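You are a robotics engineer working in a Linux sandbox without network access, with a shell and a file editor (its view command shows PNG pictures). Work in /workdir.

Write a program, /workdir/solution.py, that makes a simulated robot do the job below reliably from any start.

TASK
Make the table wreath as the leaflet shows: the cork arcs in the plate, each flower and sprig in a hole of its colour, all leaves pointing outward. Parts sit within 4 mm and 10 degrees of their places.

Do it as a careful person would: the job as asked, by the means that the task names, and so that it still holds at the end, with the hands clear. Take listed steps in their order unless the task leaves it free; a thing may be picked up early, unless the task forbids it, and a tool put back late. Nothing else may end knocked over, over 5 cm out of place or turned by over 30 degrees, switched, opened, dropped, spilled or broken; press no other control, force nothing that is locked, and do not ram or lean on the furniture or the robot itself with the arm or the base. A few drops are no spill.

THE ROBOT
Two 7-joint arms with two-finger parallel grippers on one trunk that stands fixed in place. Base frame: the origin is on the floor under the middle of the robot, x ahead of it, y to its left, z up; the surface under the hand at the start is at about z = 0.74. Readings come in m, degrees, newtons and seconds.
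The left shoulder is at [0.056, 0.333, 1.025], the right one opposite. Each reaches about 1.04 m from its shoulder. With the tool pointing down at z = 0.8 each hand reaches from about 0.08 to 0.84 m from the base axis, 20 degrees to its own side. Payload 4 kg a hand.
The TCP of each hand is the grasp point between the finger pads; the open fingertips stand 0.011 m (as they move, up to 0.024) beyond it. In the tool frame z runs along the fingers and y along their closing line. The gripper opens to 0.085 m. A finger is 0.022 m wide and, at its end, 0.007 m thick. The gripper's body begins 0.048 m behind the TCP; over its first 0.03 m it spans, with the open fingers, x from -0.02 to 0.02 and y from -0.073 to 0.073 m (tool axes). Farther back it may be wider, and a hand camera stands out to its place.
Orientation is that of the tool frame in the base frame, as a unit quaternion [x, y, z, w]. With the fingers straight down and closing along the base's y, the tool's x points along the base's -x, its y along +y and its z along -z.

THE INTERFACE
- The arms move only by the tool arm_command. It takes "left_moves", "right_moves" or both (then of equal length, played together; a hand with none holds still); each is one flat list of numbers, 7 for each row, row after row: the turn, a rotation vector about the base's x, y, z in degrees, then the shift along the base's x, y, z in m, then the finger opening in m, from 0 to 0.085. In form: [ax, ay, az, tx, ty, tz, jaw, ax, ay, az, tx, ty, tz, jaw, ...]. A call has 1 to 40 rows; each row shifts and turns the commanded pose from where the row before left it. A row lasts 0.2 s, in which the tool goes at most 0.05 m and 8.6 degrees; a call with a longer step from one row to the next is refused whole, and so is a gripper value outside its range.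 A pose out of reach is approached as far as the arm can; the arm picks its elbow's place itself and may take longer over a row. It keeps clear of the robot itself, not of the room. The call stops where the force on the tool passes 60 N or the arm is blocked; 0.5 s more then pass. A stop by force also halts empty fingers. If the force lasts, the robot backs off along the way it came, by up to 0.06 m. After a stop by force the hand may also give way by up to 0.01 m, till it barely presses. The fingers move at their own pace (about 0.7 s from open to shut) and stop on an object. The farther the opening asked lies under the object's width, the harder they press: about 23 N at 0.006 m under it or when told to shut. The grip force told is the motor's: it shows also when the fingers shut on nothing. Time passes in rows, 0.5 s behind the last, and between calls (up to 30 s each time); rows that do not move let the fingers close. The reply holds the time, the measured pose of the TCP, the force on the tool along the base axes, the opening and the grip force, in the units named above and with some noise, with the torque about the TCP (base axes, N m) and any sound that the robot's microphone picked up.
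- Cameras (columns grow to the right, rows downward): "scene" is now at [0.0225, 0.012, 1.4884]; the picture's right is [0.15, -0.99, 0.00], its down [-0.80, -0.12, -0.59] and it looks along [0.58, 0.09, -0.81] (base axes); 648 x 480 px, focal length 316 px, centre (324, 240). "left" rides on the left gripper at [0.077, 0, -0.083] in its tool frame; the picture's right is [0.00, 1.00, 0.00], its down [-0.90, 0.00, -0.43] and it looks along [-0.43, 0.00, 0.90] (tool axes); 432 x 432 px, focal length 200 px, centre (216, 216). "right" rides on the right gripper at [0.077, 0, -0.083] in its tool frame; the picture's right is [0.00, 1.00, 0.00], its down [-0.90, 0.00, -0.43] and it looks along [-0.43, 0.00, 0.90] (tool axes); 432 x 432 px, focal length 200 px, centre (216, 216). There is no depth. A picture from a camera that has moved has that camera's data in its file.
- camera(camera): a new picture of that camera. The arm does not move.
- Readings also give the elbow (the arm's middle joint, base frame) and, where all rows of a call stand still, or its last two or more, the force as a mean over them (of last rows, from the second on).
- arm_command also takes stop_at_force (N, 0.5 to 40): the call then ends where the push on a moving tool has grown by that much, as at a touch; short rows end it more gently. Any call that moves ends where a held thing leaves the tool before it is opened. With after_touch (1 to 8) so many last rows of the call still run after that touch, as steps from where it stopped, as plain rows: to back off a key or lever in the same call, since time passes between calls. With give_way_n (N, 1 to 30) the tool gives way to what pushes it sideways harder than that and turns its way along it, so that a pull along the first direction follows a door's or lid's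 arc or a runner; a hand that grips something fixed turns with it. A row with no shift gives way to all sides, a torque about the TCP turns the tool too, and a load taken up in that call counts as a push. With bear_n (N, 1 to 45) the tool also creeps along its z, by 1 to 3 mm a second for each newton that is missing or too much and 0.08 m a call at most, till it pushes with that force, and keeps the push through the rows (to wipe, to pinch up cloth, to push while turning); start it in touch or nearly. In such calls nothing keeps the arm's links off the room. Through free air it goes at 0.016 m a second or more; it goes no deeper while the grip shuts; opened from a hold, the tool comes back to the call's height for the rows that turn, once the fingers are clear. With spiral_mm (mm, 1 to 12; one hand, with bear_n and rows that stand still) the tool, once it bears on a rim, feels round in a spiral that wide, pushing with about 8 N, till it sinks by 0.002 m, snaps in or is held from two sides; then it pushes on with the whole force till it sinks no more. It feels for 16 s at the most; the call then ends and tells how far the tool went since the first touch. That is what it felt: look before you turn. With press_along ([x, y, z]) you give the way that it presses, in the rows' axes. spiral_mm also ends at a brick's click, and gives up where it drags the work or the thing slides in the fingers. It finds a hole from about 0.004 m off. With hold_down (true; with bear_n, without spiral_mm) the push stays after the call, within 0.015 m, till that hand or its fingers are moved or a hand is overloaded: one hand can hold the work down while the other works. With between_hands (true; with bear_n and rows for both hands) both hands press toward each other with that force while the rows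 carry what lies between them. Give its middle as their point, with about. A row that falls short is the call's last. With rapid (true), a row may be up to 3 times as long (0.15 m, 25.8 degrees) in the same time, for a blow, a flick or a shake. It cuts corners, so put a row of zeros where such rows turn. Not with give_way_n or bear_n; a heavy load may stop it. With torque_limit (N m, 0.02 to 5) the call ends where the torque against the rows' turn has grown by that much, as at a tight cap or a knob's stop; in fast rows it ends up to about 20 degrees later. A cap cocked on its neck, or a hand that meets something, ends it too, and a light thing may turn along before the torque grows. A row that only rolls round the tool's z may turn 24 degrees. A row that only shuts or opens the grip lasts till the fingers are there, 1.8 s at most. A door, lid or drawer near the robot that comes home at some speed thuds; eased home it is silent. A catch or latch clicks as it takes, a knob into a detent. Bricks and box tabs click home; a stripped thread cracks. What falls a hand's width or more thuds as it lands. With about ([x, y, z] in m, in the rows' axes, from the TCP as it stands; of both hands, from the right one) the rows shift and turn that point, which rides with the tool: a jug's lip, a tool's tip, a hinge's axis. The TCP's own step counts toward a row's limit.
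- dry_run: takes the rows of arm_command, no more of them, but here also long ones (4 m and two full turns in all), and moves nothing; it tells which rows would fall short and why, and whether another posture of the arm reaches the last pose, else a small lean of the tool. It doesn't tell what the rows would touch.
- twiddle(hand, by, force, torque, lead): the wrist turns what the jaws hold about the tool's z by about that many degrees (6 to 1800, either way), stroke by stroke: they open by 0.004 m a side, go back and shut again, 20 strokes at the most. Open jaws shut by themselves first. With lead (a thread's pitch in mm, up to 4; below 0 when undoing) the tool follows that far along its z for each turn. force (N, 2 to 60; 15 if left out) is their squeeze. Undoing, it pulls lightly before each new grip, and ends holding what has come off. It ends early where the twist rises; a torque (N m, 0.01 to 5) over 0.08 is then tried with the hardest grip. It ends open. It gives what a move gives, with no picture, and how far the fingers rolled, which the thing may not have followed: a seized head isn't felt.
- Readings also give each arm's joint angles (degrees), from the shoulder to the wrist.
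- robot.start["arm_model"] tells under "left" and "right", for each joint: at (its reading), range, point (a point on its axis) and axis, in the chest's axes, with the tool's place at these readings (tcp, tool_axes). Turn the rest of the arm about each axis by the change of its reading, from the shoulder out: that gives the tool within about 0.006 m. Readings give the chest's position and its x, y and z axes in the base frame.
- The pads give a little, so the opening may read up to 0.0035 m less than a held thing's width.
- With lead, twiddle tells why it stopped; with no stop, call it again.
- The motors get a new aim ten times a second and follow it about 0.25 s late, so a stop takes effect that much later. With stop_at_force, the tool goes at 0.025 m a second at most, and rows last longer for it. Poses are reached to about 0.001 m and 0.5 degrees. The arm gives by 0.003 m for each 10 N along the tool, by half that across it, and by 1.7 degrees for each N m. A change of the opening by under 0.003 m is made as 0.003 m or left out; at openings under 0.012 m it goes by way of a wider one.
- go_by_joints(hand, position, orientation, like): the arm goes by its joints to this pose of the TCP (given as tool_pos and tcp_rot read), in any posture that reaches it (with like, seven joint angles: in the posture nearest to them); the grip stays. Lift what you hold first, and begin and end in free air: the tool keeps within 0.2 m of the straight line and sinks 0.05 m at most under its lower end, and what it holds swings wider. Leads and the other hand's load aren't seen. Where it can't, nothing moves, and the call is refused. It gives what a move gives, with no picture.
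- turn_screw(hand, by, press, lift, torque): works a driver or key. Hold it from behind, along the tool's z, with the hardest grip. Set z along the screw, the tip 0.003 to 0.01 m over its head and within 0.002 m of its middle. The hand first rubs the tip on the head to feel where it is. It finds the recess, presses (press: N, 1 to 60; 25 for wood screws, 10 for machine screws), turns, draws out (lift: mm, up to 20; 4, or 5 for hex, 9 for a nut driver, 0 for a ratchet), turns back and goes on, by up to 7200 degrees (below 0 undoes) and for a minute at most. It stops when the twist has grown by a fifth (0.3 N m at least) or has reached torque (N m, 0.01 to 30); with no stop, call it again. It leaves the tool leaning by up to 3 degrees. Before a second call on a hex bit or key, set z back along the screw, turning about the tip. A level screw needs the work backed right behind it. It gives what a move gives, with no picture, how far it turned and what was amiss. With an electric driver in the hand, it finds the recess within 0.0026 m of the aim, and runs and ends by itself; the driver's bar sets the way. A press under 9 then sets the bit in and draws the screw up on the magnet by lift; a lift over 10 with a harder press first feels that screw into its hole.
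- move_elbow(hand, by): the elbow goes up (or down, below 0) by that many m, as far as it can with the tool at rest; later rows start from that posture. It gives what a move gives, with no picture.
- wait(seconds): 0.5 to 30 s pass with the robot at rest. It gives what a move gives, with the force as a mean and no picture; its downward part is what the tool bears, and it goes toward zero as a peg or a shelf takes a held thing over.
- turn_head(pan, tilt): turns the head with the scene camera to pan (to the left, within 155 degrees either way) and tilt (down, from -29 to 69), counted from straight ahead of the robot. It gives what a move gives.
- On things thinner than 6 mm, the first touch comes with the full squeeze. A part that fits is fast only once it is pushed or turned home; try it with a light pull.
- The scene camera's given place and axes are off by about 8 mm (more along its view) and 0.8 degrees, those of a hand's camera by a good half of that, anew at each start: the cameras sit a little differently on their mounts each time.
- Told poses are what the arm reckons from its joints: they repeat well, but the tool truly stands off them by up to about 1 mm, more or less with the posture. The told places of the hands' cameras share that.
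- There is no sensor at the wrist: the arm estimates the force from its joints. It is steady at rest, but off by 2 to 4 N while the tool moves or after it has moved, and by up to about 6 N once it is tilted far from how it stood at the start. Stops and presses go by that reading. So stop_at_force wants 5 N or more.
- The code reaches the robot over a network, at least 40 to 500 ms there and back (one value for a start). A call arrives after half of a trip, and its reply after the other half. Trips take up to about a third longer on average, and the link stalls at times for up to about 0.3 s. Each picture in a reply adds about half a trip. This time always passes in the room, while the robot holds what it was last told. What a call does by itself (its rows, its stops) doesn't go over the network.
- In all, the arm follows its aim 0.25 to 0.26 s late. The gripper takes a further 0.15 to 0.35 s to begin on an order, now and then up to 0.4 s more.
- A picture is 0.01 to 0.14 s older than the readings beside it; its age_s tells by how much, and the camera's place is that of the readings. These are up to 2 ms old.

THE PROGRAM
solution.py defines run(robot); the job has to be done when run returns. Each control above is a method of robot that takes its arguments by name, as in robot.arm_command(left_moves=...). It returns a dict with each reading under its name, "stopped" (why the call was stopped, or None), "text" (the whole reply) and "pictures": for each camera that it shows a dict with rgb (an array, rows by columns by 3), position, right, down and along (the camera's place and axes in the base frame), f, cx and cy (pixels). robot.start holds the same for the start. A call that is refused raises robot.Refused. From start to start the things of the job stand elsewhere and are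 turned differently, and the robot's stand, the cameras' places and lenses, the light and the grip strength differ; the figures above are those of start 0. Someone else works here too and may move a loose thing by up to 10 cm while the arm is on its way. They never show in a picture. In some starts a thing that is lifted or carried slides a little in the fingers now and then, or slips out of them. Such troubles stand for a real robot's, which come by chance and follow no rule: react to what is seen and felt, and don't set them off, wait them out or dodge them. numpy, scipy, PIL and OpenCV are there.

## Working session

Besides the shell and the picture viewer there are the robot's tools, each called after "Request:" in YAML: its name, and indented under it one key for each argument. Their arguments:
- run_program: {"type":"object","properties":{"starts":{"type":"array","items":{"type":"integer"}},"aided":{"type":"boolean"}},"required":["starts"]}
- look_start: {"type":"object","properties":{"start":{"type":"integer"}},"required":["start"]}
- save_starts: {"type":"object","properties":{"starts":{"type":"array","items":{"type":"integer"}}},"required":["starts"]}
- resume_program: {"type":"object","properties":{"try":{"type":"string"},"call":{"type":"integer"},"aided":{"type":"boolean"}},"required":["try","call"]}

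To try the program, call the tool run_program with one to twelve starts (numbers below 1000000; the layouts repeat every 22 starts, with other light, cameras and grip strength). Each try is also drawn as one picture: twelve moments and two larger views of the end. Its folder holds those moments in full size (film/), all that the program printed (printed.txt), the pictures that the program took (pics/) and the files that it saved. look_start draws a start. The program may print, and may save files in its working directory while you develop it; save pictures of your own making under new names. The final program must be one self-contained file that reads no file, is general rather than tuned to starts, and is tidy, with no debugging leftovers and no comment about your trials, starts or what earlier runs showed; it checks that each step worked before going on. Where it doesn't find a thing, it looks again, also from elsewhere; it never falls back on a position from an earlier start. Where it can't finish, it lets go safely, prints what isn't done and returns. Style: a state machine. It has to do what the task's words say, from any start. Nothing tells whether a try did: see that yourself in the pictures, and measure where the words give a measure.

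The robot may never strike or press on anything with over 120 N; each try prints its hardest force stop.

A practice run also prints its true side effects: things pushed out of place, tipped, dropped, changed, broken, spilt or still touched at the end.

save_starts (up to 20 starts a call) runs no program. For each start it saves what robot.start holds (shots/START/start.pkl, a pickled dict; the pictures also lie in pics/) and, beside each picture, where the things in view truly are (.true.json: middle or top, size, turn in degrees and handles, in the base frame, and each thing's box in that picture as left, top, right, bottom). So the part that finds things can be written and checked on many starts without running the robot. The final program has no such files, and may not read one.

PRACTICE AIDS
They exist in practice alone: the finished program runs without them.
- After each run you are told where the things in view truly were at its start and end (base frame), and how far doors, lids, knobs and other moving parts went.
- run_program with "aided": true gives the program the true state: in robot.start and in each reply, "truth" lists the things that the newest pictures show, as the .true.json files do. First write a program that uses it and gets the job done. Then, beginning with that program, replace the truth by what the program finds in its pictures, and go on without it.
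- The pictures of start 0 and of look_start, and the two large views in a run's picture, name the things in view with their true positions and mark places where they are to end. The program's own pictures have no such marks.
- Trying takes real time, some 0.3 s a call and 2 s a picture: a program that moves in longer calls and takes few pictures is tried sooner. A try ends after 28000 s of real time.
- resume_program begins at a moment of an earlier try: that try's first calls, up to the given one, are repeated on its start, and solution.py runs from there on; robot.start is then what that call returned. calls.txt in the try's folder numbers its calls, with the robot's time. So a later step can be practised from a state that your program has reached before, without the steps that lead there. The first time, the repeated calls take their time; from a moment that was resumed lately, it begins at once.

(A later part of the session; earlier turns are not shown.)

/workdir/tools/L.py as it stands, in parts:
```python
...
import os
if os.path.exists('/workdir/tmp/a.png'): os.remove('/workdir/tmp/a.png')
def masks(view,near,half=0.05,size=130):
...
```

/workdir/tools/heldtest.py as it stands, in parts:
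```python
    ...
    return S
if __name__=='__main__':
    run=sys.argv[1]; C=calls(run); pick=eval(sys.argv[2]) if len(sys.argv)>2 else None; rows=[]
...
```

Request:
run_program:
  starts: [120,122,123,124,125,126]
  aided: false

```text
start 120: the program ran to its end; ended at 2150 s after 892 calls; force stops 0; side effects: none; picture: runs/035_start120/film.png
truly, at the start (base frame, m): wreath plate middle [0.584, 0.076, 0.748], turned -87.0 degrees; cork arc middle [0.473, 0.266, 0.752], turned -6.0 degrees; cork arc middle [0.688, 0.262, 0.752], turned 5.0 degrees; cork arc middle [0.479, -0.122, 0.752], turned -179.0 degrees; cork arc middle [0.68, -0.107, 0.752], turned -2.0 degrees; paper rose middle [0.409, 0.534, 0.765], turned -156.0 degrees; paper buttercup middle [0.713, 0.524, 0.765], turned -176.0 degrees; paper rose middle [0.875, 0.29, 0.765], turned -164.0 degrees; paper buttercup middle [0.493, 0.528, 0.765], turned 15.0 degrees; paper rose middle [0.591, 0.535, 0.765], turned 136.0 degrees; paper rose middle [0.397, 0.403, 0.765], turned -78.0 degrees; paper buttercup middle [0.69, 0.375, 0.771], turned -86.0 degrees; leaf sprig middle [0.409, 0.052, 0.761], turned 98.0 degrees; leaf sprig middle [0.41, -0.393, 0.761], turned -1.0 degrees; leaf sprig middle [0.532, -0.226, 0.768], turned 90.0 degrees; leaf sprig middle [0.405, -0.207, 0.761], turned 122.0 degrees
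truly, at the end (base frame, m): wreath plate middle [0.584, 0.076, 0.748], turned -87.0 degrees; cork arc middle [0.642, 0.139, 0.76], turned -42.0 degrees; cork arc middle [0.648, 0.018, 0.76], turned -132.0 degrees; cork arc middle [0.521, 0.132, 0.76], turned 48.0 degrees; cork arc middle [0.529, 0.011, 0.76], turned 138.0 degrees; paper rose middle [0.641, -0.001, 0.778], turned 47.0 degrees; paper buttercup middle [0.678, 0.062, 0.778], turned -164.0 degrees; paper buttercup middle [0.572, -0.018, 0.778], turned 132.0 degrees; paper rose middle [0.66, 0.132, 0.778], turned 174.0 degrees; paper buttercup middle [0.491, 0.088, 0.778], turned -110.0 degrees; paper rose middle [0.51, 0.018, 0.778], turned 81.0 degrees; paper rose middle [0.528, 0.15, 0.778], turned 178.0 degrees; paper buttercup middle [0.598, 0.168, 0.778], turned -176.0 degrees; leaf sprig middle [0.523, -0.032, 0.775], turned -118.0 degrees; leaf sprig middle [0.691, 0.012, 0.775], turned -31.0 degrees; leaf sprig middle [0.466, 0.043, 0.775], turned -163.0 degrees
The wreath is made.

start 122: the program ran to its end; ended at 2098 s after 816 calls; force stops 0; side effects: none; picture: runs/035_start122/film.png
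truly, at the start (base frame, m): wreath plate middle [0.445, 0.02, 0.748], turned -94.0 degrees; cork arc middle [0.31, 0.22, 0.752], turned 6.0 degrees; cork arc middle [0.518, 0.212, 0.752], turned 4.0 degrees; cork arc middle [0.335, -0.169, 0.752], turned 179.0 degrees; cork arc middle [0.539, -0.187, 0.752], turned 173.0 degrees; paper rose middle [0.45, 0.475, 0.765], turned 106.0 degrees; paper buttercup middle [0.624, 0.309, 0.765], turned 52.0 degrees; paper buttercup middle [0.374, 0.443, 0.765], turned -37.0 degrees; paper rose middle [0.434, 0.289, 0.765], turned 90.0 degrees; paper buttercup middle [0.292, 0.471, 0.765], turned -32.0 degrees; paper rose middle [0.241, 0.388, 0.765], turned -102.0 degrees; paper rose middle [0.545, 0.501, 0.765], turned 109.0 degrees; paper buttercup middle [0.533, 0.287, 0.765], turned -168.0 degrees; leaf sprig middle [0.27, -0.274, 0.761], turned 54.0 degrees; leaf sprig middle [0.258, -0.39, 0.761], turned -137.0 degrees; leaf sprig middle [0.382, -0.276, 0.768], turned 90.0 degrees
truly, at the end (base frame, m): wreath plate middle [0.445, 0.019, 0.748], turned -94.0 degrees; cork arc middle [0.381, -0.038, 0.76], turned 131.0 degrees; cork arc middle [0.509, 0.075, 0.76], turned -49.0 degrees; cork arc middle [0.388, 0.083, 0.76], turned 41.0 degrees; cork arc middle [0.5, -0.045, 0.76], turned -139.0 degrees; paper rose middle [0.363, -0.028, 0.778], turned 8.0 degrees; paper buttercup middle [0.353, 0.043, 0.778], turned 11.0 degrees; paper buttercup middle [0.42, -0.073, 0.778], turned 30.0 degrees; paper rose middle [0.526, 0.065, 0.778], turned 116.0 degrees; paper buttercup middle [0.535, -0.006, 0.778], turned 157.0 degrees; paper rose middle [0.397, 0.1, 0.778], turned 122.0 degrees; paper rose middle [0.491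, -0.062, 0.778], turned -36.0 degrees; paper buttercup middle [0.47, 0.11, 0.778], turned -86.0 degrees; leaf sprig middle [0.52, 0.117, 0.775], turned 54.0 degrees; leaf sprig middle [0.567, 0.036, 0.775], turned 10.0 degrees; leaf sprig middle [0.37, -0.08, 0.775], turned -126.0 degrees
plant: the sprig has slid in the fingers
The wreath is made.

start 123: the program ran to its end; ended at 1996 s after 903 calls; force stops 0; side effects: none; picture: runs/035_start123/film.png
truly, at the start (base frame, m): wreath plate middle [0.56, 0.015, 0.748], turned -96.0 degrees; cork arc middle [0.404, 0.234, 0.752], turned 14.0 degrees; cork arc middle [0.609, 0.231, 0.752], turned 8.0 degrees; cork arc middle [0.369, -0.04, 0.752], turned -94.0 degrees; cork arc middle [0.617, -0.174, 0.752], turned 179.0 degrees; paper rose middle [0.347, 0.084, 0.765], turned 76.0 degrees; paper buttercup middle [0.335, 0.456, 0.765], turned -125.0 degrees; paper buttercup middle [0.805, 0.409, 0.765], turned -142.0 degrees; paper rose middle [0.335, 0.365, 0.765], turned -2.0 degrees; paper buttercup middle [0.429, 0.488, 0.765], turned -63.0 degrees; paper rose middle [0.577, 0.471, 0.765], turned -12.0 degrees; paper rose middle [0.652, 0.487, 0.765], turned -136.0 degrees; paper buttercup middle [0.747, 0.33, 0.765], turned -67.0 degrees; leaf sprig middle [0.407, -0.276, 0.768], turned 90.0 degrees; leaf sprig middle [0.361, -0.428, 0.761], turned -55.0 degrees; leaf sprig middle [0.499, -0.256, 0.754], turned 15.0 degrees
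truly, at the end (base frame, m): wreath plate middle [0.56, 0.015, 0.748], turned -96.0 degrees; cork arc middle [0.508, 0.082, 0.76], turned 39.0 degrees; cork arc middle [0.627, 0.069, 0.76], turned -51.0 degrees; cork arc middle [0.615, -0.05, 0.76], turned -141.0 degrees; cork arc middle [0.495, -0.038, 0.76], turned 129.0 degrees; paper rose middle [0.645, 0.059, 0.778], turned 103.0 degrees; paper buttercup middle [0.472, 0.043, 0.778], turned 112.0 degrees; paper buttercup middle [0.533, -0.075, 0.778], turned 18.0 degrees; paper rose middle [0.517, 0.099, 0.778], turned -164.0 degrees; paper buttercup middle [0.589, 0.105, 0.778], turned -117.0 degrees; paper rose middle [0.478, -0.028, 0.778], turned -60.0 degrees; paper rose middle [0.605, -0.067, 0.778], turned 46.0 degrees; paper buttercup middle [0.651, -0.012, 0.778], turned 99.0 degrees; leaf sprig middle [0.656, -0.063, 0.775], turned -40.0 degrees; leaf sprig middle [0.684, 0.025, 0.775], turned 2.0 degrees; leaf sprig middle [0.467, 0.094, 0.775], turned 140.0 degrees
fetch_part: the rose is not where it was
The wreath is made.

start 124: the program ran to its end; ended at 2505 s after 917 calls; force stops 0; side effects: none; picture: runs/035_start124/film.png
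truly, at the start (base frame, m): wreath plate middle [0.516, -0.036, 0.748], turned 2.0 degrees; cork arc middle [0.455, 0.148, 0.752], turned -2.0 degrees; cork arc middle [0.744, 0.12, 0.752], turned -78.0 degrees; cork arc middle [0.45, -0.217, 0.752], turned 179.0 degrees; cork arc middle [0.649, -0.216, 0.752], turned 179.0 degrees; paper rose middle [0.403, 0.433, 0.765], turned 128.0 degrees; paper buttercup middle [0.578, 0.199, 0.765], turned 120.0 degrees; paper buttercup middle [0.441, 0.23, 0.765], turned 78.0 degrees; paper rose middle [0.866, 0.296, 0.765], turned 64.0 degrees; paper buttercup middle [0.386, 0.349, 0.765], turned -55.0 degrees; paper rose middle [0.624, 0.431, 0.765], turned -133.0 degrees; paper rose middle [0.502, 0.44, 0.765], turned 121.0 degrees; paper buttercup middle [0.763, 0.386, 0.765], turned -68.0 degrees; leaf sprig middle [0.485, -0.282, 0.761], turned 174.0 degrees; leaf sprig middle [0.474, -0.443, 0.761], turned -172.0 degrees; leaf sprig middle [0.551, -0.31, 0.768], turned 93.0 degrees
truly, at the end (base frame, m): wreath plate middle [0.516, -0.036, 0.748], turned 2.0 degrees; cork arc middle [0.576, 0.026, 0.76], turned -44.0 degrees; cork arc middle [0.455, 0.022, 0.76], turned 47.0 degrees; cork arc middle [0.459, -0.099, 0.76], turned 137.0 degrees; cork arc middle [0.58, -0.095, 0.76], turned -133.0 degrees; paper rose middle [0.441, -0.092, 0.778], turned 94.0 degrees; paper buttercup middle [0.534, 0.057, 0.778], turned 165.0 degrees; paper buttercup middle [0.425, -0.021, 0.778], turned 51.0 degrees; paper rose middle [0.572, -0.113, 0.778], turned 101.0 degrees; paper buttercup middle [0.502, -0.13, 0.778], turned 105.0 degrees; paper rose middle [0.463, 0.04, 0.778], turned 85.0 degrees; paper rose middle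 [0.594, 0.018, 0.778], turned 138.0 degrees; paper buttercup middle [0.611, -0.052, 0.778], turned -160.0 degrees; leaf sprig middle [0.489, 0.084, 0.775], turned 104.0 degrees; leaf sprig middle [0.397, -0.066, 0.775], turned -164.0 degrees; leaf sprig middle [0.546, -0.157, 0.775], turned -77.0 degrees
fetch_part: the thing has left the fingers
The wreath is made.

start 125: the program ran to its end; ended at 2373 s after 986 calls; force stops 0; side effects: none; picture: runs/035_start125/film.png
truly, at the start (base frame, m): wreath plate middle [0.459, -0.018, 0.748], turned -89.0 degrees; cork arc middle [0.371, 0.169, 0.752], turned 1.0 degrees; cork arc middle [0.561, 0.188, 0.752], turned -159.0 degrees; cork arc middle [0.386, -0.23, 0.752], turned 4.0 degrees; cork arc middle [0.568, -0.205, 0.752], turned 175.0 degrees; paper rose middle [0.354, 0.443, 0.765], turned -102.0 degrees; paper buttercup middle [0.298, 0.256, 0.765], turned -44.0 degrees; paper buttercup middle [0.434, 0.455, 0.765], turned 155.0 degrees; paper rose middle [0.282, 0.342, 0.765], turned 120.0 degrees; paper buttercup middle [0.512, 0.423, 0.765], turned 135.0 degrees; paper rose middle [0.72, 0.363, 0.765], turned -17.0 degrees; paper rose middle [0.43, 0.391, 0.765], turned -70.0 degrees; paper buttercup middle [0.796, 0.244, 0.765], turned 32.0 degrees; leaf sprig middle [0.501, -0.505, 0.761], turned 13.0 degrees; leaf sprig middle [0.338, -0.443, 0.761], turned 165.0 degrees; leaf sprig middle [0.432, -0.326, 0.768], turned 90.0 degrees
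truly, at the end (base frame, m): wreath plate middle [0.458, -0.018, 0.748], turned -89.0 degrees; cork arc middle [0.395, 0.041, 0.76], turned 47.0 degrees; cork arc middle [0.517, 0.043, 0.76], turned -44.0 degrees; cork arc middle [0.4, -0.081, 0.76], turned 137.0 degrees; cork arc middle [0.519, -0.076, 0.76], turned -133.0 degrees; paper rose middle [0.381, -0.074, 0.778], turned 157.0 degrees; paper buttercup middle [0.443, -0.112, 0.778], turned -134.0 degrees; paper buttercup middle [0.364, -0.002, 0.778], turned 22.0 degrees; paper rose middle [0.512, -0.094, 0.778], turned 72.0 degrees; paper buttercup middle [0.474, 0.075, 0.778], turned 121.0 degrees; paper rose middle [0.535, 0.036, 0.778], turned -84.0 degrees; paper rose middle [0.402, 0.059, 0.778], turned -118.0 degrees; paper buttercup middle [0.55, -0.034, 0.778], turned -10.0 degrees; leaf sprig middle [0.338, -0.048, 0.775], turned -164.0 degrees; leaf sprig middle [0.524, 0.086, 0.775], turned 57.0 degrees; leaf sprig middle [0.393, -0.123, 0.775], turned -122.0 degrees
fetch_arc: the fingers did not get round the arc
seat_arc: the plate is not to be seen
seat_arc: the held arc's rings don't show
seat_arc: the held arc's rings don't show
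seat_arc: the held arc's rings don't show
seat_arc: the held arc's rings don't show
plant: the sprig has slid in the fingers
The wreath is made.

start 126: the program ran to its end; ended at 2056 s after 852 calls; force stops 0; side effects: none; picture: runs/035_start126/film.png
truly, at the start (base frame, m): wreath plate middle [0.477, -0.077, 0.748], turned -81.0 degrees; cork arc middle [0.475, 0.12, 0.752], turned 0.0 degrees; cork arc middle [0.711, -0.073, 0.752], turned -62.0 degrees; cork arc middle [0.464, -0.279, 0.752], turned -179.0 degrees; cork arc middle [0.665, -0.276, 0.752], turned 177.0 degrees; paper rose middle [0.396, 0.252, 0.765], turned -114.0 degrees; paper buttercup middle [0.519, 0.187, 0.765], turned -109.0 degrees; paper buttercup middle [0.743, 0.105, 0.765], turned -135.0 degrees; paper rose middle [0.44, 0.371, 0.765], turned 80.0 degrees; paper buttercup middle [0.665, 0.396, 0.765], turned 51.0 degrees; paper rose middle [0.522, 0.384, 0.765], turned 85.0 degrees; paper rose middle [0.765, 0.393, 0.765], turned -13.0 degrees; paper buttercup middle [0.826, 0.241, 0.765], turned -69.0 degrees; leaf sprig middle [0.403, -0.366, 0.76], turned 129.0 degrees; leaf sprig middle [0.434, -0.515, 0.761], turned -122.0 degrees; leaf sprig middle [0.532, -0.376, 0.768], turned 90.0 degrees
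truly, at the end (base frame, m): wreath plate middle [0.477, -0.077, 0.748], turned -81.0 degrees; cork arc middle [0.526, -0.009, 0.76], turned -36.0 degrees; cork arc middle [0.407, -0.028, 0.76], turned 54.0 degrees; cork arc middle [0.546, -0.128, 0.76], turned -126.0 degrees; cork arc middle [0.426, -0.147, 0.76], turned 144.0 degrees; paper rose middle [0.545, -0.014, 0.778], turned -103.0 degrees; paper buttercup middle [0.479, 0.016, 0.778], turned -29.0 degrees; paper buttercup middle [0.382, -0.075, 0.778], turned 131.0 degrees; paper rose middle [0.412, -0.009, 0.778], turned -50.0 degrees; paper buttercup middle [0.472, -0.172, 0.778], turned 130.0 degrees; paper rose middle [0.407, -0.142, 0.778], turned 20.0 degrees; paper rose middle [0.541, -0.147, 0.778], turned -136.0 degrees; paper buttercup middle [0.571, -0.082, 0.778], turned -157.0 degrees; leaf sprig middle [0.528, 0.034, 0.775], turned 63.0 degrees; leaf sprig middle [0.361, -0.121, 0.775], turned -158.0 degrees; leaf sprig middle [0.521, -0.193, 0.775], turned -68.0 degrees
seat_arc: the plate is not to be seen
seat_arc: the plate is not to be seen
plant: the sprig has slid in the fingers
The wreath is made.
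```

View /workdir/runs/035_start125/film.png

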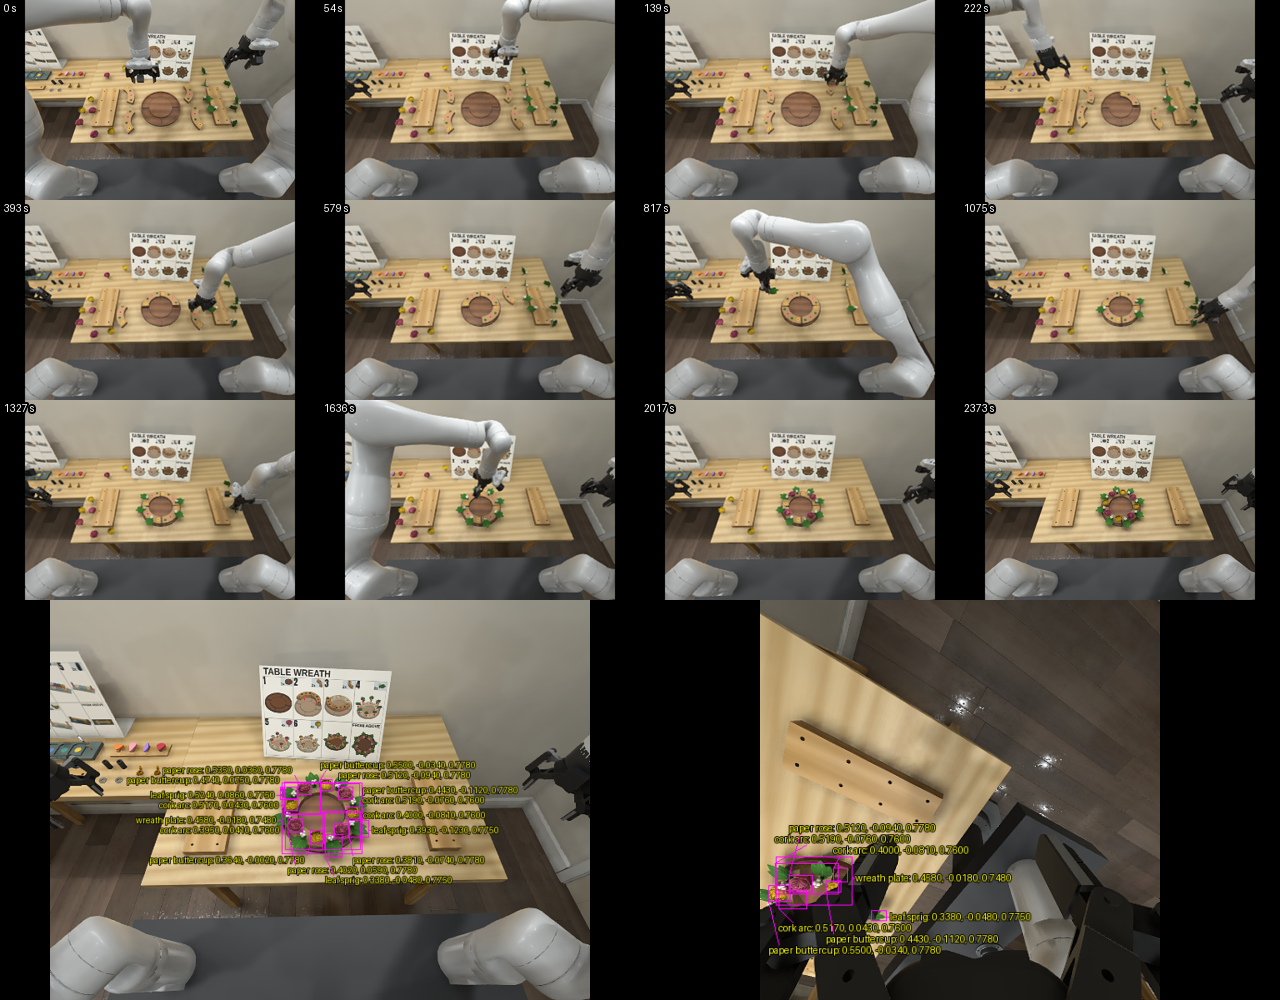

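```bash
cd /workdir && cp solution.py tmp/final_035.py && ls runs/035_start125 runs/035_start125/film | head -40; cat runs/035_start125/printed.txt; cat tools/score.py; head -60 runs/035_start125/calls.txt | cut -c1-200
```

```text
runs/035_start125:
calls.txt
film
film.png
pics
printed.txt
solution.py

runs/035_start125/film:
00_0s.png
01_54s.png
02_139s.png
03_222s.png
04_393s.png
05_579s.png
06_817s.png
07_1075s.png
08_1327s.png
09_1636s.png
10_2017s.png
11_2373s.png
fetch_arc: the fingers did not get round the arc
seat_arc: the plate is not to be seen
seat_arc: the held arc's rings don't show
seat_arc: the held arc's rings don't show
seat_arc: the held arc's rings don't show
seat_arc: the held arc's rings don't show
plant: the sprig has slid in the fingers
The wreath is made.
import sys; sys.path.insert(0,'tools')
from L import *
for run in sys.argv[1:]:
    c=calls(run); cams=[o['truth'] for n,kw,o in c if n=='camera' and o.get('truth')][-6:]
    T={}
    for tr in cams:
        for t in tr:
            k=[k for k in T if k[0]==t['name'] and length(np.array(k[1])-t['centre'])<0.01]
            for x in k: del T[x]
            T[(t['name'],tuple(t['centre']))]=t
    T=list(T.values()); pl=[t for t in T if 'plate' in t['name']][0]; C=np.array(pl['centre']); out={}
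    for t in T:
        d=np.array(t['centre'])-C; r=length(d[:2]); a=bearing(d)-pl['yaw']
        if 'arc' in t['name']: out.setdefault('arc',[]).append((round(r*1000-85.3,1),round(np.radians(wrap(a-45,90))*r*1000,1),round(wrap(t['yaw']-pl['yaw']-45,90))))
        if 'rose' in t['name']: out.setdefault('rose',[]).append((round(r*1000-94,1),round(np.radians(wrap(a-33.75,90))*r*1000,1),t['centre'][2],t['tilt']))
        if 'butter' in t['name']: out.setdefault('but',[]).append((round(r*1000-94,1),round(np.radians(wrap(a-78.75,90))*r*1000,1),t['centre'][2],t['tilt']))
        if 'sprig' in t['name']: out.setdefault('sprig',[]).append((round(wrap(t['yaw']-pl['yaw']-(11.25+45*round((a-11.25)/45))),1),t['centre'][2],t['tilt']))
    A={k:np.array(v) for k,v in out.items()}
    print(run,{k:len(v) for k,v in A.items()},'arc',np.abs(A['arc']).max(0),'flower',np.abs(np.vstack([A['rose'],A['but']])).max(0),'sprig twist',A['sprig'][:,0],'z,tilt',A['sprig'][:,1:].max(0))
1 5.0 s go_by_joints
2 10.6 s go_by_joints
3 10.8 s camera
4 16.2 s go_by_joints
5 16.4 s camera
6 18.8 s go_by_joints
7 18.9 s camera
8 21.6 s go_by_joints
9 21.7 s camera
10 26.1 s go_by_joints
11 26.2 s camera
12 29.0 s go_by_joints
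13 29.1 s camera
14 33.2 s go_by_joints
15 33.4 s camera
16 37.9 s go_by_joints
17 38.1 s camera
18 42.8 s go_by_joints
19 53.7 s go_by_joints
20 53.9 s camera
21 56.2 s go_by_joints
22 56.4 s camera
23 58.8 s go_by_joints
24 59.0 s camera
25 63.4 s go_by_joints
26 63.6 s camera
27 66.2 s go_by_joints
28 66.4 s camera
29 70.5 s go_by_joints
30 70.7 s camera
31 75.2 s go_by_joints
32 75.3 s camera
33 108.1 s go_by_joints
34 108.3 s camera
35 114.0 s go_by_joints
36 114.1 s camera
37 119.5 s go_by_joints
38 119.6 s camera
39 122.1 s arm_command
40 130.4 s go_by_joints
41 130.6 s camera
42 131.8 s arm_command
43 134.1 s arm_command
44 134.9 s arm_command
45 137.1 s arm_command
46 138.9 s arm_command
47 141.6 s go_by_joints
48 141.8 s camera
49 143.3 s arm_command
50 145.5 s arm_command
51 146.4 s arm_command
52 147.2 s arm_command
53 148.1 s arm_command
54 149.0 s arm_command
55 151.6 s arm_command
56 153.3 s arm_command
57 154.7 s arm_command
58 156.6 s arm_command
59 156.8 s camera
60 162.4 s go_by_joints
```

```bash
cd /workdir && ls runs/035_start125/pics | head -8; ls runs/035_start125/pics | wc -l; sed -n 60,215p runs/035_start125/calls.txt | awk '{printf "%s %s %s | ", $1,$2,substr($4,1,5)} NR%8==0{print ""}'; echo; cat tools/pics.py; ls runs/035_start125/pics | grep png | head -80 | tr '\n' ' '
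```

```text
000_left.json
000_left.png
000_right.json
000_right.png
000_scene.json
000_scene.png
005_scene.json
005_scene.png
578
60 162.4 go_by | 61 165.7 go_by | 62 165.8 camer | 63 171.1 go_by | 64 171.3 camer | 65 180.2 go_by | 66 180.3 camer | 67 183.2 arm_c | 
68 186.4 go_by | 69 186.6 camer | 70 187.8 arm_c | 71 190.1 arm_c | 72 191.6 arm_c | 73 195.3 go_by | 74 195.5 camer | 75 197.5 arm_c | 
76 205.2 go_by | 77 205.3 camer | 78 207.7 go_by | 79 207.9 camer | 80 210.2 go_by | 81 210.4 camer | 82 214.9 go_by | 83 215.1 camer | 
84 217.7 go_by | 85 218.0 camer | 86 222.3 go_by | 87 222.4 camer | 88 226.9 go_by | 89 227.0 camer | 90 231.4 go_by | 91 237.5 go_by | 
92 237.7 camer | 93 240.0 go_by | 94 240.2 camer | 95 242.7 go_by | 96 242.8 camer | 97 247.2 go_by | 98 247.4 camer | 99 250.0 go_by | 
100 250.2 camer | 101 254.2 go_by | 102 254.4 camer | 103 258.8 go_by | 104 259.0 camer | 105 293.5 go_by | 106 297.2 go_by | 107 297.4 camer | 
108 302.9 go_by | 109 303.1 camer | 110 313.0 go_by | 111 313.1 camer | 112 316.1 arm_c | 113 328.0 go_by | 114 328.2 camer | 115 329.4 arm_c | 
116 331.7 arm_c | 117 332.5 arm_c | 118 333.4 arm_c | 119 334.2 arm_c | 120 335.1 arm_c | 121 336.7 arm_c | 122 338.6 arm_c | 123 346.4 go_by | 
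124 346.6 camer | 125 348.1 arm_c | 126 350.4 arm_c | 127 351.2 arm_c | 128 352.1 arm_c | 129 352.9 arm_c | 130 353.8 arm_c | 131 356.4 arm_c | 
132 358.1 arm_c | 133 359.6 arm_c | 134 361.8 arm_c | 135 362.0 camer | 136 368.4 go_by | 137 371.2 go_by | 138 371.4 camer | 139 376.8 go_by | 
140 377.0 camer | 141 385.8 go_by | 142 386.0 camer | 143 389.6 arm_c | 144 393.1 go_by | 145 393.3 camer | 146 394.5 arm_c | 147 396.7 arm_c | 
148 397.6 arm_c | 149 399.7 arm_c | 150 401.6 arm_c | 151 408.4 go_by | 152 408.5 camer | 153 410.1 arm_c | 154 412.3 arm_c | 155 413.2 arm_c | 
156 414.1 arm_c | 157 415.0 arm_c | 158 417.7 arm_c | 159 420.1 arm_c | 160 421.6 arm_c | 161 423.5 arm_c | 162 423.6 camer | 163 429.1 go_by | 
164 429.3 camer | 165 439.8 go_by | 166 439.9 camer | 167 446.0 go_by | 168 446.1 camer | 169 449.2 arm_c | 170 452.6 go_by | 171 452.8 camer | 
172 454.0 arm_c | 173 456.3 arm_c | 174 457.1 arm_c | 175 459.3 arm_c | 176 461.1 arm_c | 177 465.1 go_by | 178 465.3 camer | 179 469.2 go_by | 
180 469.4 camer | 181 473.8 go_by | 182 473.9 camer | 183 479.9 go_by | 184 480.1 camer | 185 485.9 go_by | 186 486.0 camer | 187 492.0 go_by | 
188 495.8 go_by | 189 496.0 camer | 190 497.5 go_by | 191 497.6 camer | 192 499.1 go_by | 193 499.2 camer | 194 500.6 go_by | 195 500.8 camer | 
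196 503.5 go_by | 197 512.1 arm_c | 198 515.8 arm_c | 199 517.5 arm_c | 200 518.9 arm_c | 201 521.8 go_by | 202 521.9 camer | 203 532.7 go_by | 
204 532.8 camer | 205 535.2 go_by | 206 535.4 camer | 207 537.9 go_by | 208 538.1 camer | 209 542.2 go_by | 210 542.3 camer | 211 545.2 go_by | 
212 545.5 camer | 213 549.3 go_by | 214 549.5 camer | 215 554.0 go_by | 
"""pics.py RUN size n1 n2 ... : the camera calls nearest at or after these numbers, in a montage"""
import sys; sys.path.insert(0,'/workdir/tools')
from L import *
run=sys.argv[1]; size=int(sys.argv[2]); C=calls(run); ims=[]
want=[]
for a in sys.argv[3:]:
    if '-' in a: lo,hi=map(int,a.split('-')); want+=[n for n in range(lo,hi+1) if C[n][0]=='camera']
    else: want.append(next(n for n in range(int(a),len(C)) if C[n][0]=='camera'))
for n in want:
    nm,kw,o=C[n]; im=cv2.resize(loadpic(o['pictures'][kw['camera']])['rgb'],(size,size),interpolation=cv2.INTER_AREA if size<432 else cv2.INTER_CUBIC)
    cv2.putText(im,'%d %s'%(n,kw['camera']),(4,size-8),0,0.5,(0,255,255),1); ims.append(im)
W=max(1,1600//size); strip([ims[i:i+W] for i in range(0,len(ims),W)])
000_left.png 000_right.png 000_scene.png 005_scene.png 008_left.png 010_left.png 013_left.png 015_left.png 018_left.png 020_left.png 023_left.png 027_right.png 029_right.png 032_right.png 034_right.png 037_right.png 039_right.png 042_right.png 045_right.png 048_right.png 050_right.png 055_right.png 063_right.png 076_right.png 080_left.png 082_left.png 085_left.png 088_left.png 094_scene.png 097_left.png 1001_left.png 1003_left.png 1006_left.png 100_left.png 1018_right.png 1020_right.png 1022_right.png 1023_left.png 1026_left.png 1029_left.png 102_left.png 1033_left.png 1035_left.png 1037_left.png 1039_left.png 1042_right.png 1045_right.png 1047_right.png 104_left.png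 106_left.png 109_left.png 111_left.png 115_right.png 117_right.png 119_right.png 121_right.png 123_right.png 126_right.png 128_right.png 132_left.png 134_left.png 137_left.png 140_left.png 151_left.png 163_left.png 167_right.png 169_right.png 171_right.png 175_right.png 182_right.png 193_right.png 195_right.png 198_right.png 200_right.png 203_right.png 211_right.png 213_scene.png 215_left.png 217_left.png 219_left.png 
```

```bash
cd /workdir && sed -n 1,135p src/f_world.py
```

```text
# ---------------------------------------------------------------- what is known about the table

HOLE_DEPTH = 0.0183


class Bench:
    """The things on the table, as last seen.  A hole is named by its quarter of the plate and its number on the arc."""

    def __init__(self):
        self.plate = None
        self.leaflet = np.zeros((0, 4))
        self.racks, self.loose_arcs, self.seated_arcs = [], [], {}
        self.loose_parts, self.leads, self.planted = [], [], {}
        self.relief = self.sure_relief = None

    def slot(self, number):
        """The pose of an arc that sits in that quarter of the plate."""
        return self.plate @ flat_pose((0, 0, 0), 45 + 90 * number)

    def holes(self, kind):
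        return [(slot, k) for slot in self.seated_arcs for k, colour in enumerate(HOLE_COLOURS) if colour == kind.hole]

    def free_holes(self, kind):
        return [hole for hole in self.holes(kind) if hole not in self.planted]

    def mouth(self, hole):
        return apply(self.seated_arcs[hole[0]], HOLES[hole[1]])

    def seat(self, hole):
        """The pose of a part that is home in the hole, with its leaf outward."""
        return flat_pose(self.mouth(hole) - HOLE_DEPTH * Z, bearing(self.mouth(hole) - self.plate[:3, 3]))

    def is_planted(self, kind, point, place):
        """Whether a planted part of the kind has that point of it at the place."""
        return any(part.kind is kind and length((apply(part.pose, point) - place)[:2]) < 0.016 and place[2] > CORK_TOP
                   for part in self.planted.values())

    def stands_proud(self, hole):
        part = self.planted[hole]
        return part.pose[2, 3] - self.seat(hole)[2, 3] > (3 if part.kind.leafy else 7) * MM

    def twist(self, hole):
        """By how much the leaf of the part in the hole is turned from pointing outward."""
        part = self.planted[hole]
        return part.kind.leafy * abs(wrap(bearing(part.pose[:3, 0]) - bearing(self.seat(hole)[:3, 0])))

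    def shift_arc(self, slot, by):
        """Follows an arc that has shifted within the play that it has in the plate."""
        self.seated_arcs[slot] = shifted(self.seated_arcs[slot], by)
        self.planted.update({hole: Part(part.kind, shifted(part.pose, by))
                             for hole, part in self.planted.items() if hole[0] == slot})

    def move_plate(self, plate):
        """Takes the plate's new pose, and moves what is in it along."""
        move = np.eye(4) if self.plate is None else plate @ inverse(self.plate)
        self.plate = plate
        self.seated_arcs = {slot: move @ arc for slot, arc in self.seated_arcs.items()}
        self.planted = {hole: Part(part.kind, move @ part.pose) for hole, part in self.planted.items()}
        self.draw_relief()

    def ring_offsets(self, views):
        """For the empty holes whose rings show: by how much they lie off their places."""
        offsets = {}
        for kind in KINDS:
            for hole in self.free_holes(kind):
                mouth = self.mouth(hole)
                rings = [measure_ring(view, kind.hole, mouth) for view in views if view.sees(mouth)]
                rings = [ring for ring in rings if ring is not None]
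                if rings:
                    offsets[hole] = np.median(rings, 0) - mouth
        return offsets

    def hole_offset(self, view, hole):
        """By how much the hole lies off its place, by its own ring or else by those near it; None where none shows."""
        offsets = self.ring_offsets([view])
        near = [offset for other, offset in offsets.items() if length(self.mouth(other) - self.mouth(hole)) < 0.08]
        print("  rings", hole, len(offsets), len(near), None if hole not in offsets else (offsets[hole][:2] / MM).round(1), near and (np.median(near, 0)[:2] / MM).round(1))  # DEV
        return offsets.get(hole, np.median(near, 0) if near else None)

    def locate_plate(self, views):
        """Finds the plate by its outline, and its turn by the dividers or by the colours round the wreath."""
        guesses = ([] if self.plate is None else [self.plate[:3, 3]]) + [spot_plate(views)]
        fits = [fit_plate_middle(views, guess) for guess in guesses if guess is not None]
        middle, support = max(fits, key=lambda fit: fit[1], default=(None, 0))
        if support < 35 - len(self.planted):
            raise Setback("the plate is not to be seen")
        before = 0.0 if self.plate is None else bearing(self.plate[:3, 0])
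        if not self.seated_arcs:
            yaw = fit_plate_yaw(views, middle)
        else:
            yaw = before if length((middle - self.plate[:3, 3])[:2]) < 4 * MM else self.wreath_yaw(views, middle)
        if yaw is None:
            raise Setback("the plate's turn is not to be seen")
        self.move_plate(flat_pose((*middle[:2], CORK_TOP), before + wrap(yaw - before, 90)))
        offsets = self.ring_offsets(views)
        if len(offsets) >= 2:
            places = np.array([self.mouth(hole) for hole in offsets] + [self.plate[:3, 3]] * 4)
            self.move_plate(fit_flat_pose(places, places + [*offsets.values(), *np.zeros((4, 3))]) @ self.plate)

    def wreath_yaw(self, views, middle):
        yaws, score = bearing(self.plate[:3, 0]) + np.arange(-45, 45, 0.5), 0
        for kind in (ROSE, BUTTERCUP):
            images = [cv2.GaussianBlur(np.float32(view.scores[kind.colour] > 0), (0, 0), 4) for view in views]
            local = np.array([apply(inverse(self.plate), self.planted[hole].middle if hole in self.planted
                                    else self.mouth(hole)) for hole in self.holes(kind)])
            places = np.array([apply(flat_pose((*middle[:2], CORK_TOP), yaw), local) for yaw in yaws])
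            score = score + mosaic(views, images, places)[0].mean(1)
        return yaws[score.argmax()] if score.max() > 0.1 else None

    def locate_arcs(self, views):
        """Finds the arcs that are not yet known to be seated."""
        self.loose_arcs = []
        for arc in arcs_through_rings(views, list(self.seated_arcs.values())):
            slot = next((slot for slot in range(4) if self.sits_in(arc, slot)), None)
            if slot is None:
                self.loose_arcs.append(arc)
            else:
                self.seated_arcs[slot] = self.slot(slot)

    def sits_in(self, arc, slot):
        return length(apply(arc, HOLES) - apply(self.slot(slot), HOLES)).max() < 3 * MM

    def locate_parts(self, views, middle, half):
        """Replaces what is known of the loose parts within `half` of `middle` by what the views show."""
        xs, ys = (np.arange(middle[k] - half[k] - 0.012, middle[k] + half[k] + 0.012, 4 * MM) for k in (0, 1))
        least_evidence = 0.45 if max(half) > 0.1 else 0.28
        found = [part for kind in KINDS for part in find_parts(views, kind, self, xs, ys, least_evidence)]
        kept = [part for part in self.loose_parts if (np.abs(part.middle - middle)[:2] > half).any()
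                and all(length(part.middle - new.middle) > 0.018 for new in found)]
        self.loose_parts = kept + found

    def find_leads(self, views):
        """Notes where the views show the colour of a kind though no known part lies there."""
        grid = level_grid(np.arange(*SEARCH_X, 4 * MM), self.plate[1, 3] + np.arange(-0.55, 0.55, 4 * MM), TABLE + 0.02)
```

```bash
cd /workdir && cat > tools/fpics.py <<'E'
"""fpics.py RUN size call1 a-b ... : pictures of camera calls of a run without recorder (by the run's calls.txt)"""
import sys, os, re, cv2, numpy as np, json
def listing(run):
    calls=[l.split() for l in open(f'/workdir/runs/{run}/calls.txt')]
    cams=[int(c[0]) for c in calls if c[3]=='camera']
    files=sorted((f for f in os.listdir(f'/workdir/runs/{run}/pics') if f.endswith('png') and not f.startswith('000')),key=lambda f:int(f.split('_')[0]))
    assert len(cams)==len(files),(len(cams),len(files))
    return dict(zip(cams,[f'/workdir/runs/{run}/pics/'+f for f in files]))
if __name__=='__main__':
    run,size=sys.argv[1],int(sys.argv[2]); M=listing(run); want=[]
    for a in sys.argv[3:]:
        if '-' in a: lo,hi=map(int,a.split('-')); want+=[n for n in M if lo<=n<=hi]
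        else: want.append(min(n for n in M if n>=int(a)))
    ims=[]
    for n in want:
        im=cv2.resize(cv2.imread(M[n]),(size,size),interpolation=cv2.INTER_AREA if size<432 else cv2.INTER_CUBIC)
        cv2.putText(im,'%d %s'%(n,os.path.basename(M[n])[:-4]),(4,size-8),0,0.5,(255,255,0),1); ims.append(im)
    W=min(len(ims),max(1,1600//size)); ims+=[np.zeros_like(ims[0])]*(-len(ims)%W)
    cv2.imwrite('/workdir/tmp/a.png',np.vstack([np.hstack(ims[i:i+W]) for i in range(0,len(ims),W)]))
E
python3 tools/fpics.py 035_start125 400 66 69 74 114 171 178 180 182 184 189 191 195
```

```text
(no output)
```

View /workdir/tmp/a.png

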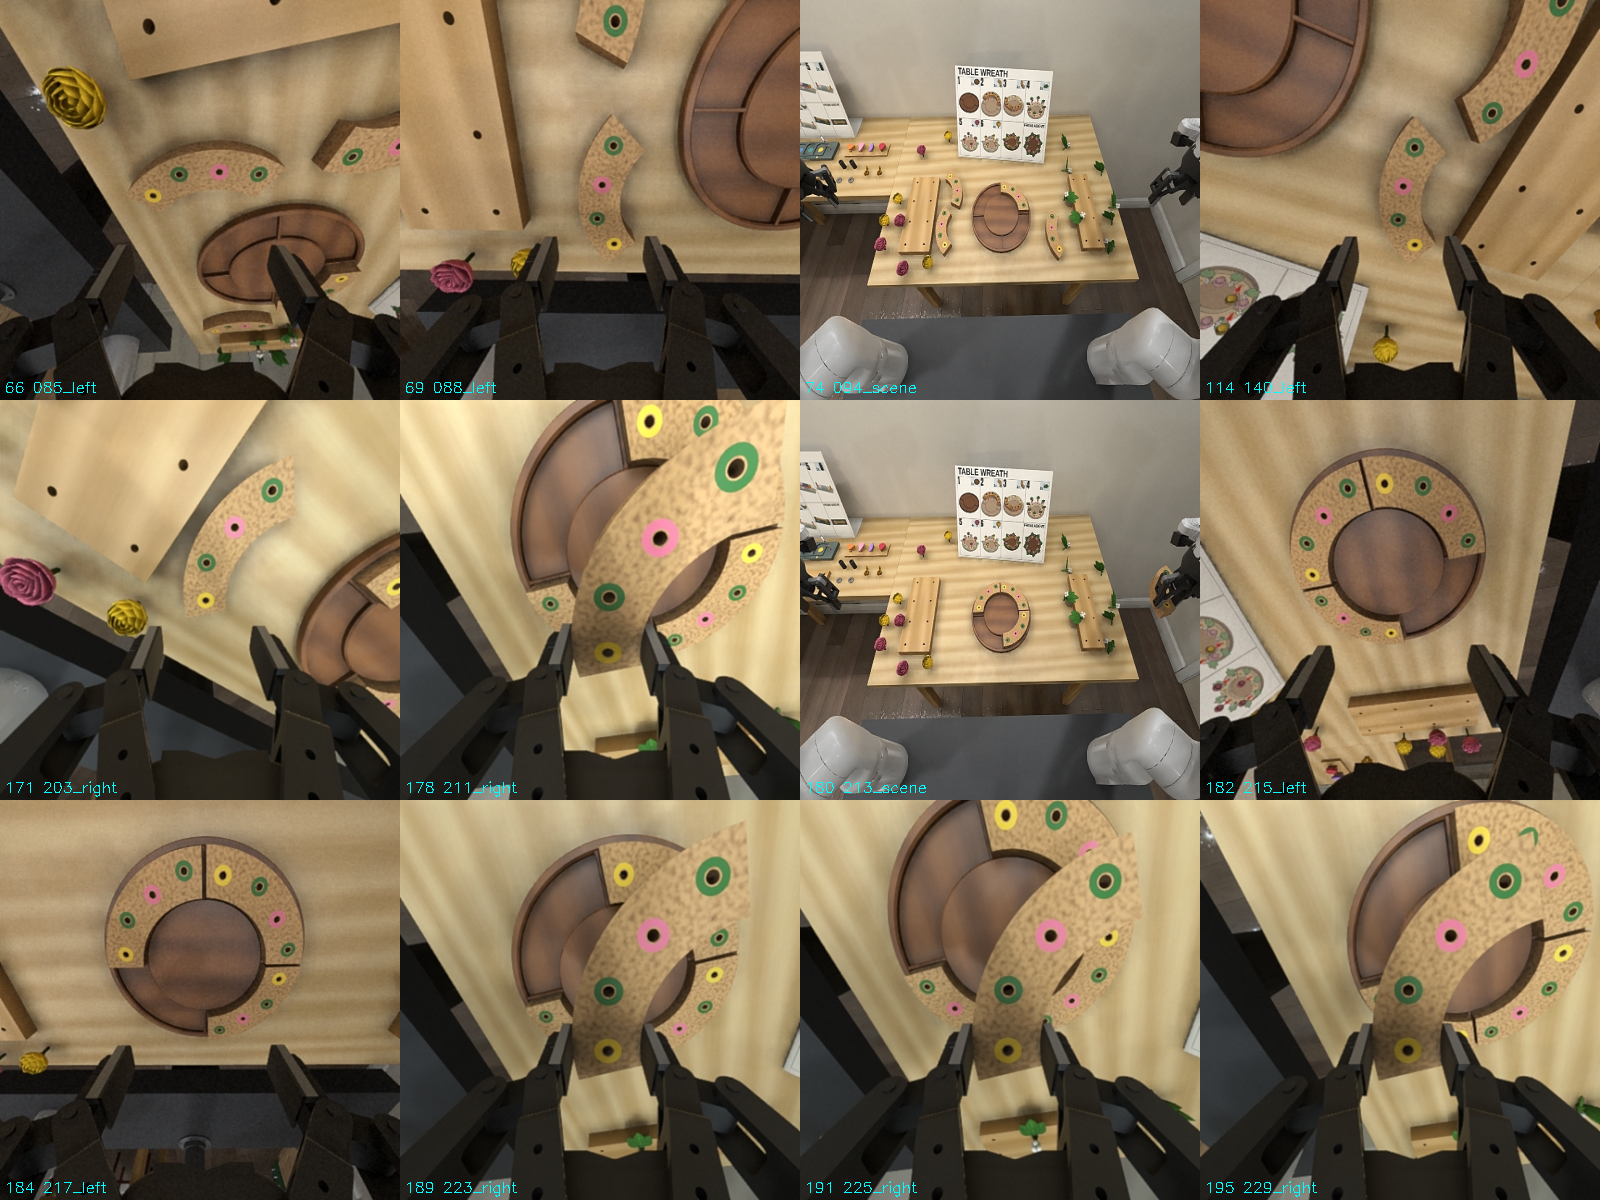

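```bash
cd /workdir && sed -n 1,175p src/h_plan.py
```

```text
# ---------------------------------------------------------------- choosing grasps

# `tool` is the tool's pose in the thing's frame; `width` is the opening read in the grip, `wide` the one before it;
# a flower's paper head bears only a `light` grip.
Grasp = namedtuple("Grasp", "family tool width wide lean cost light", defaults=[False])
Held = namedtuple("Held", "hand kind grasp pose")  # `pose` is the thing's pose in the tool frame; an arc has no kind
Move = namedtuple("Move", "hand grasp target posture")

HOVER = 0.05  # of a stem's tip over its hole
HANDOVER_COST = 4.0
# What it costs that a grasp is off by a turn about a flower's stem and by a shift, the cheapest first.
LEEWAY = sorted(((abs(spin) / 5 + length(aside + lift * Z), spin, MM * (aside + lift * Z))
                 for spin in (0, -8, 8, 15) for lift in (0, 3, 6)
                 for aside in (0 * X, *(4.5 * heading(np.arange(0, 360, 45.0))))), key=lambda leeway: leeway[0])


def make_grasp(family, point, depth, approach, closing, width, spare, lean, cost):
    """The grasp whose fingertips reach `depth` beyond the point."""
    tool = pose(point + (depth - tip_reach(width)) * unit(approach), frame(approach, closing))
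    return Grasp(family, tool, width, width + spare, lean, cost)


def part_grasps(kind):
    """Grasps by the crown, which can plant a part, and by the leaf or the stem, which lead to a handover."""
    grasps = []
    for closing in heading(np.arange(0, 360, 30.0) + 15 * kind.leafy):
        for lean in (0, -15, 15, -30, 30) + (() if kind.leafy else (-45, 45, -65, 65, -90, 90)):
            grasp = make_grasp("crown", kind.middle, (7.5 if kind.leafy else 9) * MM, turn(closing, lean) @ -Z, closing,
                               kind.width, 0.013, lean, (min(abs(lean), 45) / 28) ** 2)
            hides_hole = kind.leafy and grasp.tool[0, 0] > 0.5
            cost = grasp.cost + 1.0 * hides_hole + 0.4 * kind.leafy * abs(closing[0])
            grasps.append(grasp._replace(cost=cost, light=not kind.leafy))
        for lean in (-78, 78, -95, 95, -120, 120, -150, 150, 180):
            point, depth = (6 * MM * Z, 4 * MM) if abs(lean) < 100 else (5 * MM * Z, (abs(lean) / 15 - 3) * MM)
            grasps.append(make_grasp("stem", point, depth, turn(closing, lean) @ -Z, closing, 5 * MM, 0.013, lean,
                                     0.5 + 1.5 * kind.leafy))
    blade = turn(Y, -7.8)
    for angle, side, depth in itertools.product(range(-100, 101, 25) if kind.leafy else (), (-1, 1), (6, -5)):
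        grasps.append(make_grasp("leaf", np.array([31, 0, 25.6]) * MM, depth * MM, blade @ -heading(angle),
                                 side * blade[:, 2], 3.5 * MM, 0.017, angle, 0.7 * (depth < 0)))
    gripped = {"crown": ~kind.green | (length(kind.balls[:, :2]) < MM), "leaf": kind.on_leaf,
               "stem": kind.balls[:, 2] < 0.019}
    return [grasp for grasp in grasps
            if clearance(grasp.tool, sweep(grasp), kind.balls[~gripped[grasp.family]]) > 0.5 * MM]


def arc_grasps():
    return [make_grasp("arc", ARC_MIDDLE[0] * heading(angle), (11 - abs(lean) / 8) * MM,
                       turn(heading(angle), lean) @ -Z, side * heading(angle), 0.0431, 0.014, lean,
                       (angle / 18) ** 2 + (lean / 20) ** 2)
            for angle in (0, -14, 14, -30, 30) for lean in (0, -15, 15, -30, 30) for side in (-1, 1)]


def sweep(grasp):
    return gripper_boxes(grasp.wide, grasp.width)


def arc_balls():
    bend = heading(np.linspace(-40, 40, 9))
    return np.array([(*(radius * way)[:2], -0.012, 0.013) for radius in (0.083, 0.105) for way in bend])


def drawn_back(T, by):
    return T @ pose(-by * Z)


def above(T, boxes):
    """Where a hand waits before it comes down to T."""
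    near = drawn_back(T, 0.035)
    return shifted(near, max(FLIGHT + 0.012 - headroom(near, boxes), 0) * Z)


def tightness(gap, least, ample):
    return np.inf if gap < least else 4 * max(0.0, 1 - gap / ample) ** 2


GRASPS = {kind: part_grasps(kind) for kind in KINDS}
ARC_GRASPS = arc_grasps()


class Planner:
    """Chooses hands, grasps and holes by what the arms reach with ease and the fingers have room for."""

    def __init__(self, rig, bench, pilot):
        self.hands, self.bench, self.pilot = list(rig.hands.values()), bench, pilot
        self.tables, self.failed = {}, []

    @property
    def station(self):
        """The place beside the plate over which parts are handed over and looked at."""
        x, y = self.bench.plate[:2, 3]
        return np.array([np.clip(x, 0.46, 0.53), y - np.copysign(0.17, y), TABLE + 0.15])

    def hand_for(self, place):
        return max(self.hands, key=lambda hand: hand.side * (place[1] - self.bench.plate[1, 3] / 3))

    def access(self, thing, grasps, obstacles, least):
        """For each grasp of a thing on the table, how hard it is for the fingers to get there."""
        costs = np.full(len(grasps), np.inf)
        for k, grasp in enumerate(grasps):
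            T, boxes = thing @ grasp.tool, sweep(grasp)
            slant = angle_between(T[:3, 2], -Z)
            if slant < 58 and headroom(T, boxes) > 1.2 * MM:
                gap = min(clearance(drawn_back(T, back), boxes, obstacles, 6 * MM) for back in (0, 0.017, 0.035))
                shifts_and_spins = (difference(T, move.target) for move in self.failed)
                tried = sum(length(shift) < 0.012 and length(spin) < 25 for shift, spin in shifts_and_spins)
                costs[k] = (tightness(gap, least, 6 * MM) + tightness(headroom(T, boxes), 0, 5 * MM)
                            + (slant / 35) ** 2 + 3 * tried)
        return costs

    def reach(self, hand, thing, grasps, costs):
        """Adds the arm's strain to the costs of the grasps, and gives the postures to wait in."""
        costs, postures = costs.copy(), np.zeros((len(grasps), 7))
        chosen = np.flatnonzero(np.isfinite(costs))
        if len(chosen):
            targets = np.array([thing @ grasps[k].tool for k in chosen])
            waits = np.array([above(T, sweep(grasps[k])) for T, k in zip(targets, chosen)])
            postures[chosen], strain = hand.arm.solve(waits)
            lower = hand.arm.refine(targets, postures[chosen], relax=False)[1]
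            leaflet = np.array([clearance(T, sweep(grasps[k]), self.bench.leaflet) for T, k in zip(waits, chosen)])
            under_other_arm = np.maximum(-hand.side * targets[:, 1, 3] - 0.33, 0) / 0.04
            failures = sum(length(targets[:, :3, 3] - move.target[:3, 3]) < 0.05
                           for move in self.failed if move.hand is hand)
            costs[chosen] += (0.6 * np.maximum(strain, lower) + np.where(leaflet > 0.008, 0, np.inf)
                              + under_other_arm ** 2 + 1.5 * failures)
        return costs, postures

    def choose(self, thing, grasps, access, sequel):
        """The best way to take a thing, given what each grasp leads to for each hand, and its cost."""
        best = (np.inf, None)
        for hand in self.hands:
            costs, postures = self.reach(hand, thing, grasps, access + sequel(hand))
            costs += np.abs(postures - hand.joints).max(1) / 400
            k = costs.argmin()
            if costs[k] < best[0]:
                best = (costs[k], Move(hand, grasps[k], thing @ grasps[k].tool, postures[k]))
        return best

    def seating_costs(self, hand, slot, tools, but):
        """How hard it is to set an arc into a quarter of the plate, for tool poses in the arc's frame."""
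        targets = self.bench.slot(slot) @ np.asarray(tools)
        strain = hand.arm.solve([shifted(T, 0.075 * Z) for T in targets])[1]
        obstacles = self.bench.obstacles(apply(self.bench.slot(slot), ARC_MIDDLE), but)
        gaps = [clearance(T, gripper_boxes(0.053), obstacles) for T in targets]
        return 0.6 * strain + np.array([tightness(gap, 0.0, 4 * MM) for gap in gaps])

    def arc_move(self, arcs, slots, least):
        """The best of these arcs to fetch next, the quarter for it, and the way to take it."""
        tools, own = [grasp.tool for grasp in ARC_GRASPS], np.array([grasp.cost for grasp in ARC_GRASPS])
        only = arcs[0] if len(arcs) == 1 else None
        seating = {hand: np.array([self.seating_costs(hand, slot, tools, only) for slot in slots])
                   for hand in self.hands}
        plans = []
        for arc in arcs:
            access = self.access(arc, ARC_GRASPS, self.bench.obstacles(apply(arc, ARC_MIDDLE), but=arc), least)
            plans.append(self.choose(arc, ARC_GRASPS, access + own, lambda hand: seating[hand].min(0)) + (arc,))
        _, move, arc = min(plans, key=lambda plan: plan[0])
        print("  arc plan", [round(plan[0], 1) for plan in plans])  # DEV
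        if move is None:
            raise Setback("no way to take an arc")
        return arc, slots[seating[move.hand][:, [grasp is move.grasp for grasp in ARC_GRASPS]].argmin()], move

    def planting_costs(self, hand, kind, hole, targets, least=MM):
        """How hard these tool poses are for setting a part into the hole, with its neighbours in theirs."""
        bench = self.bench
        earlier = [Part(other, bench.seat(near)).balls for other in KINDS[:KINDS.index(kind) + 1]
                   for near in bench.holes(other) if near != hole]
        obstacles = np.concatenate([bench.obstacles(bench.mouth(hole), but=bench.planted.get(hole)), *earlier])
        boxes = gripper_boxes(kind.width + 0.009, kind.width)
        costs = 0.6 * hand.arm.solve([shifted(T, (HOVER + HOLE_DEPTH) * Z) for T in targets])[1]
        for k in np.flatnonzero(np.isfinite(costs)):
            costs[k] += tightness(clearance(targets[k], boxes, obstacles, 8 * MM), least, 8 * MM)
        return costs
```

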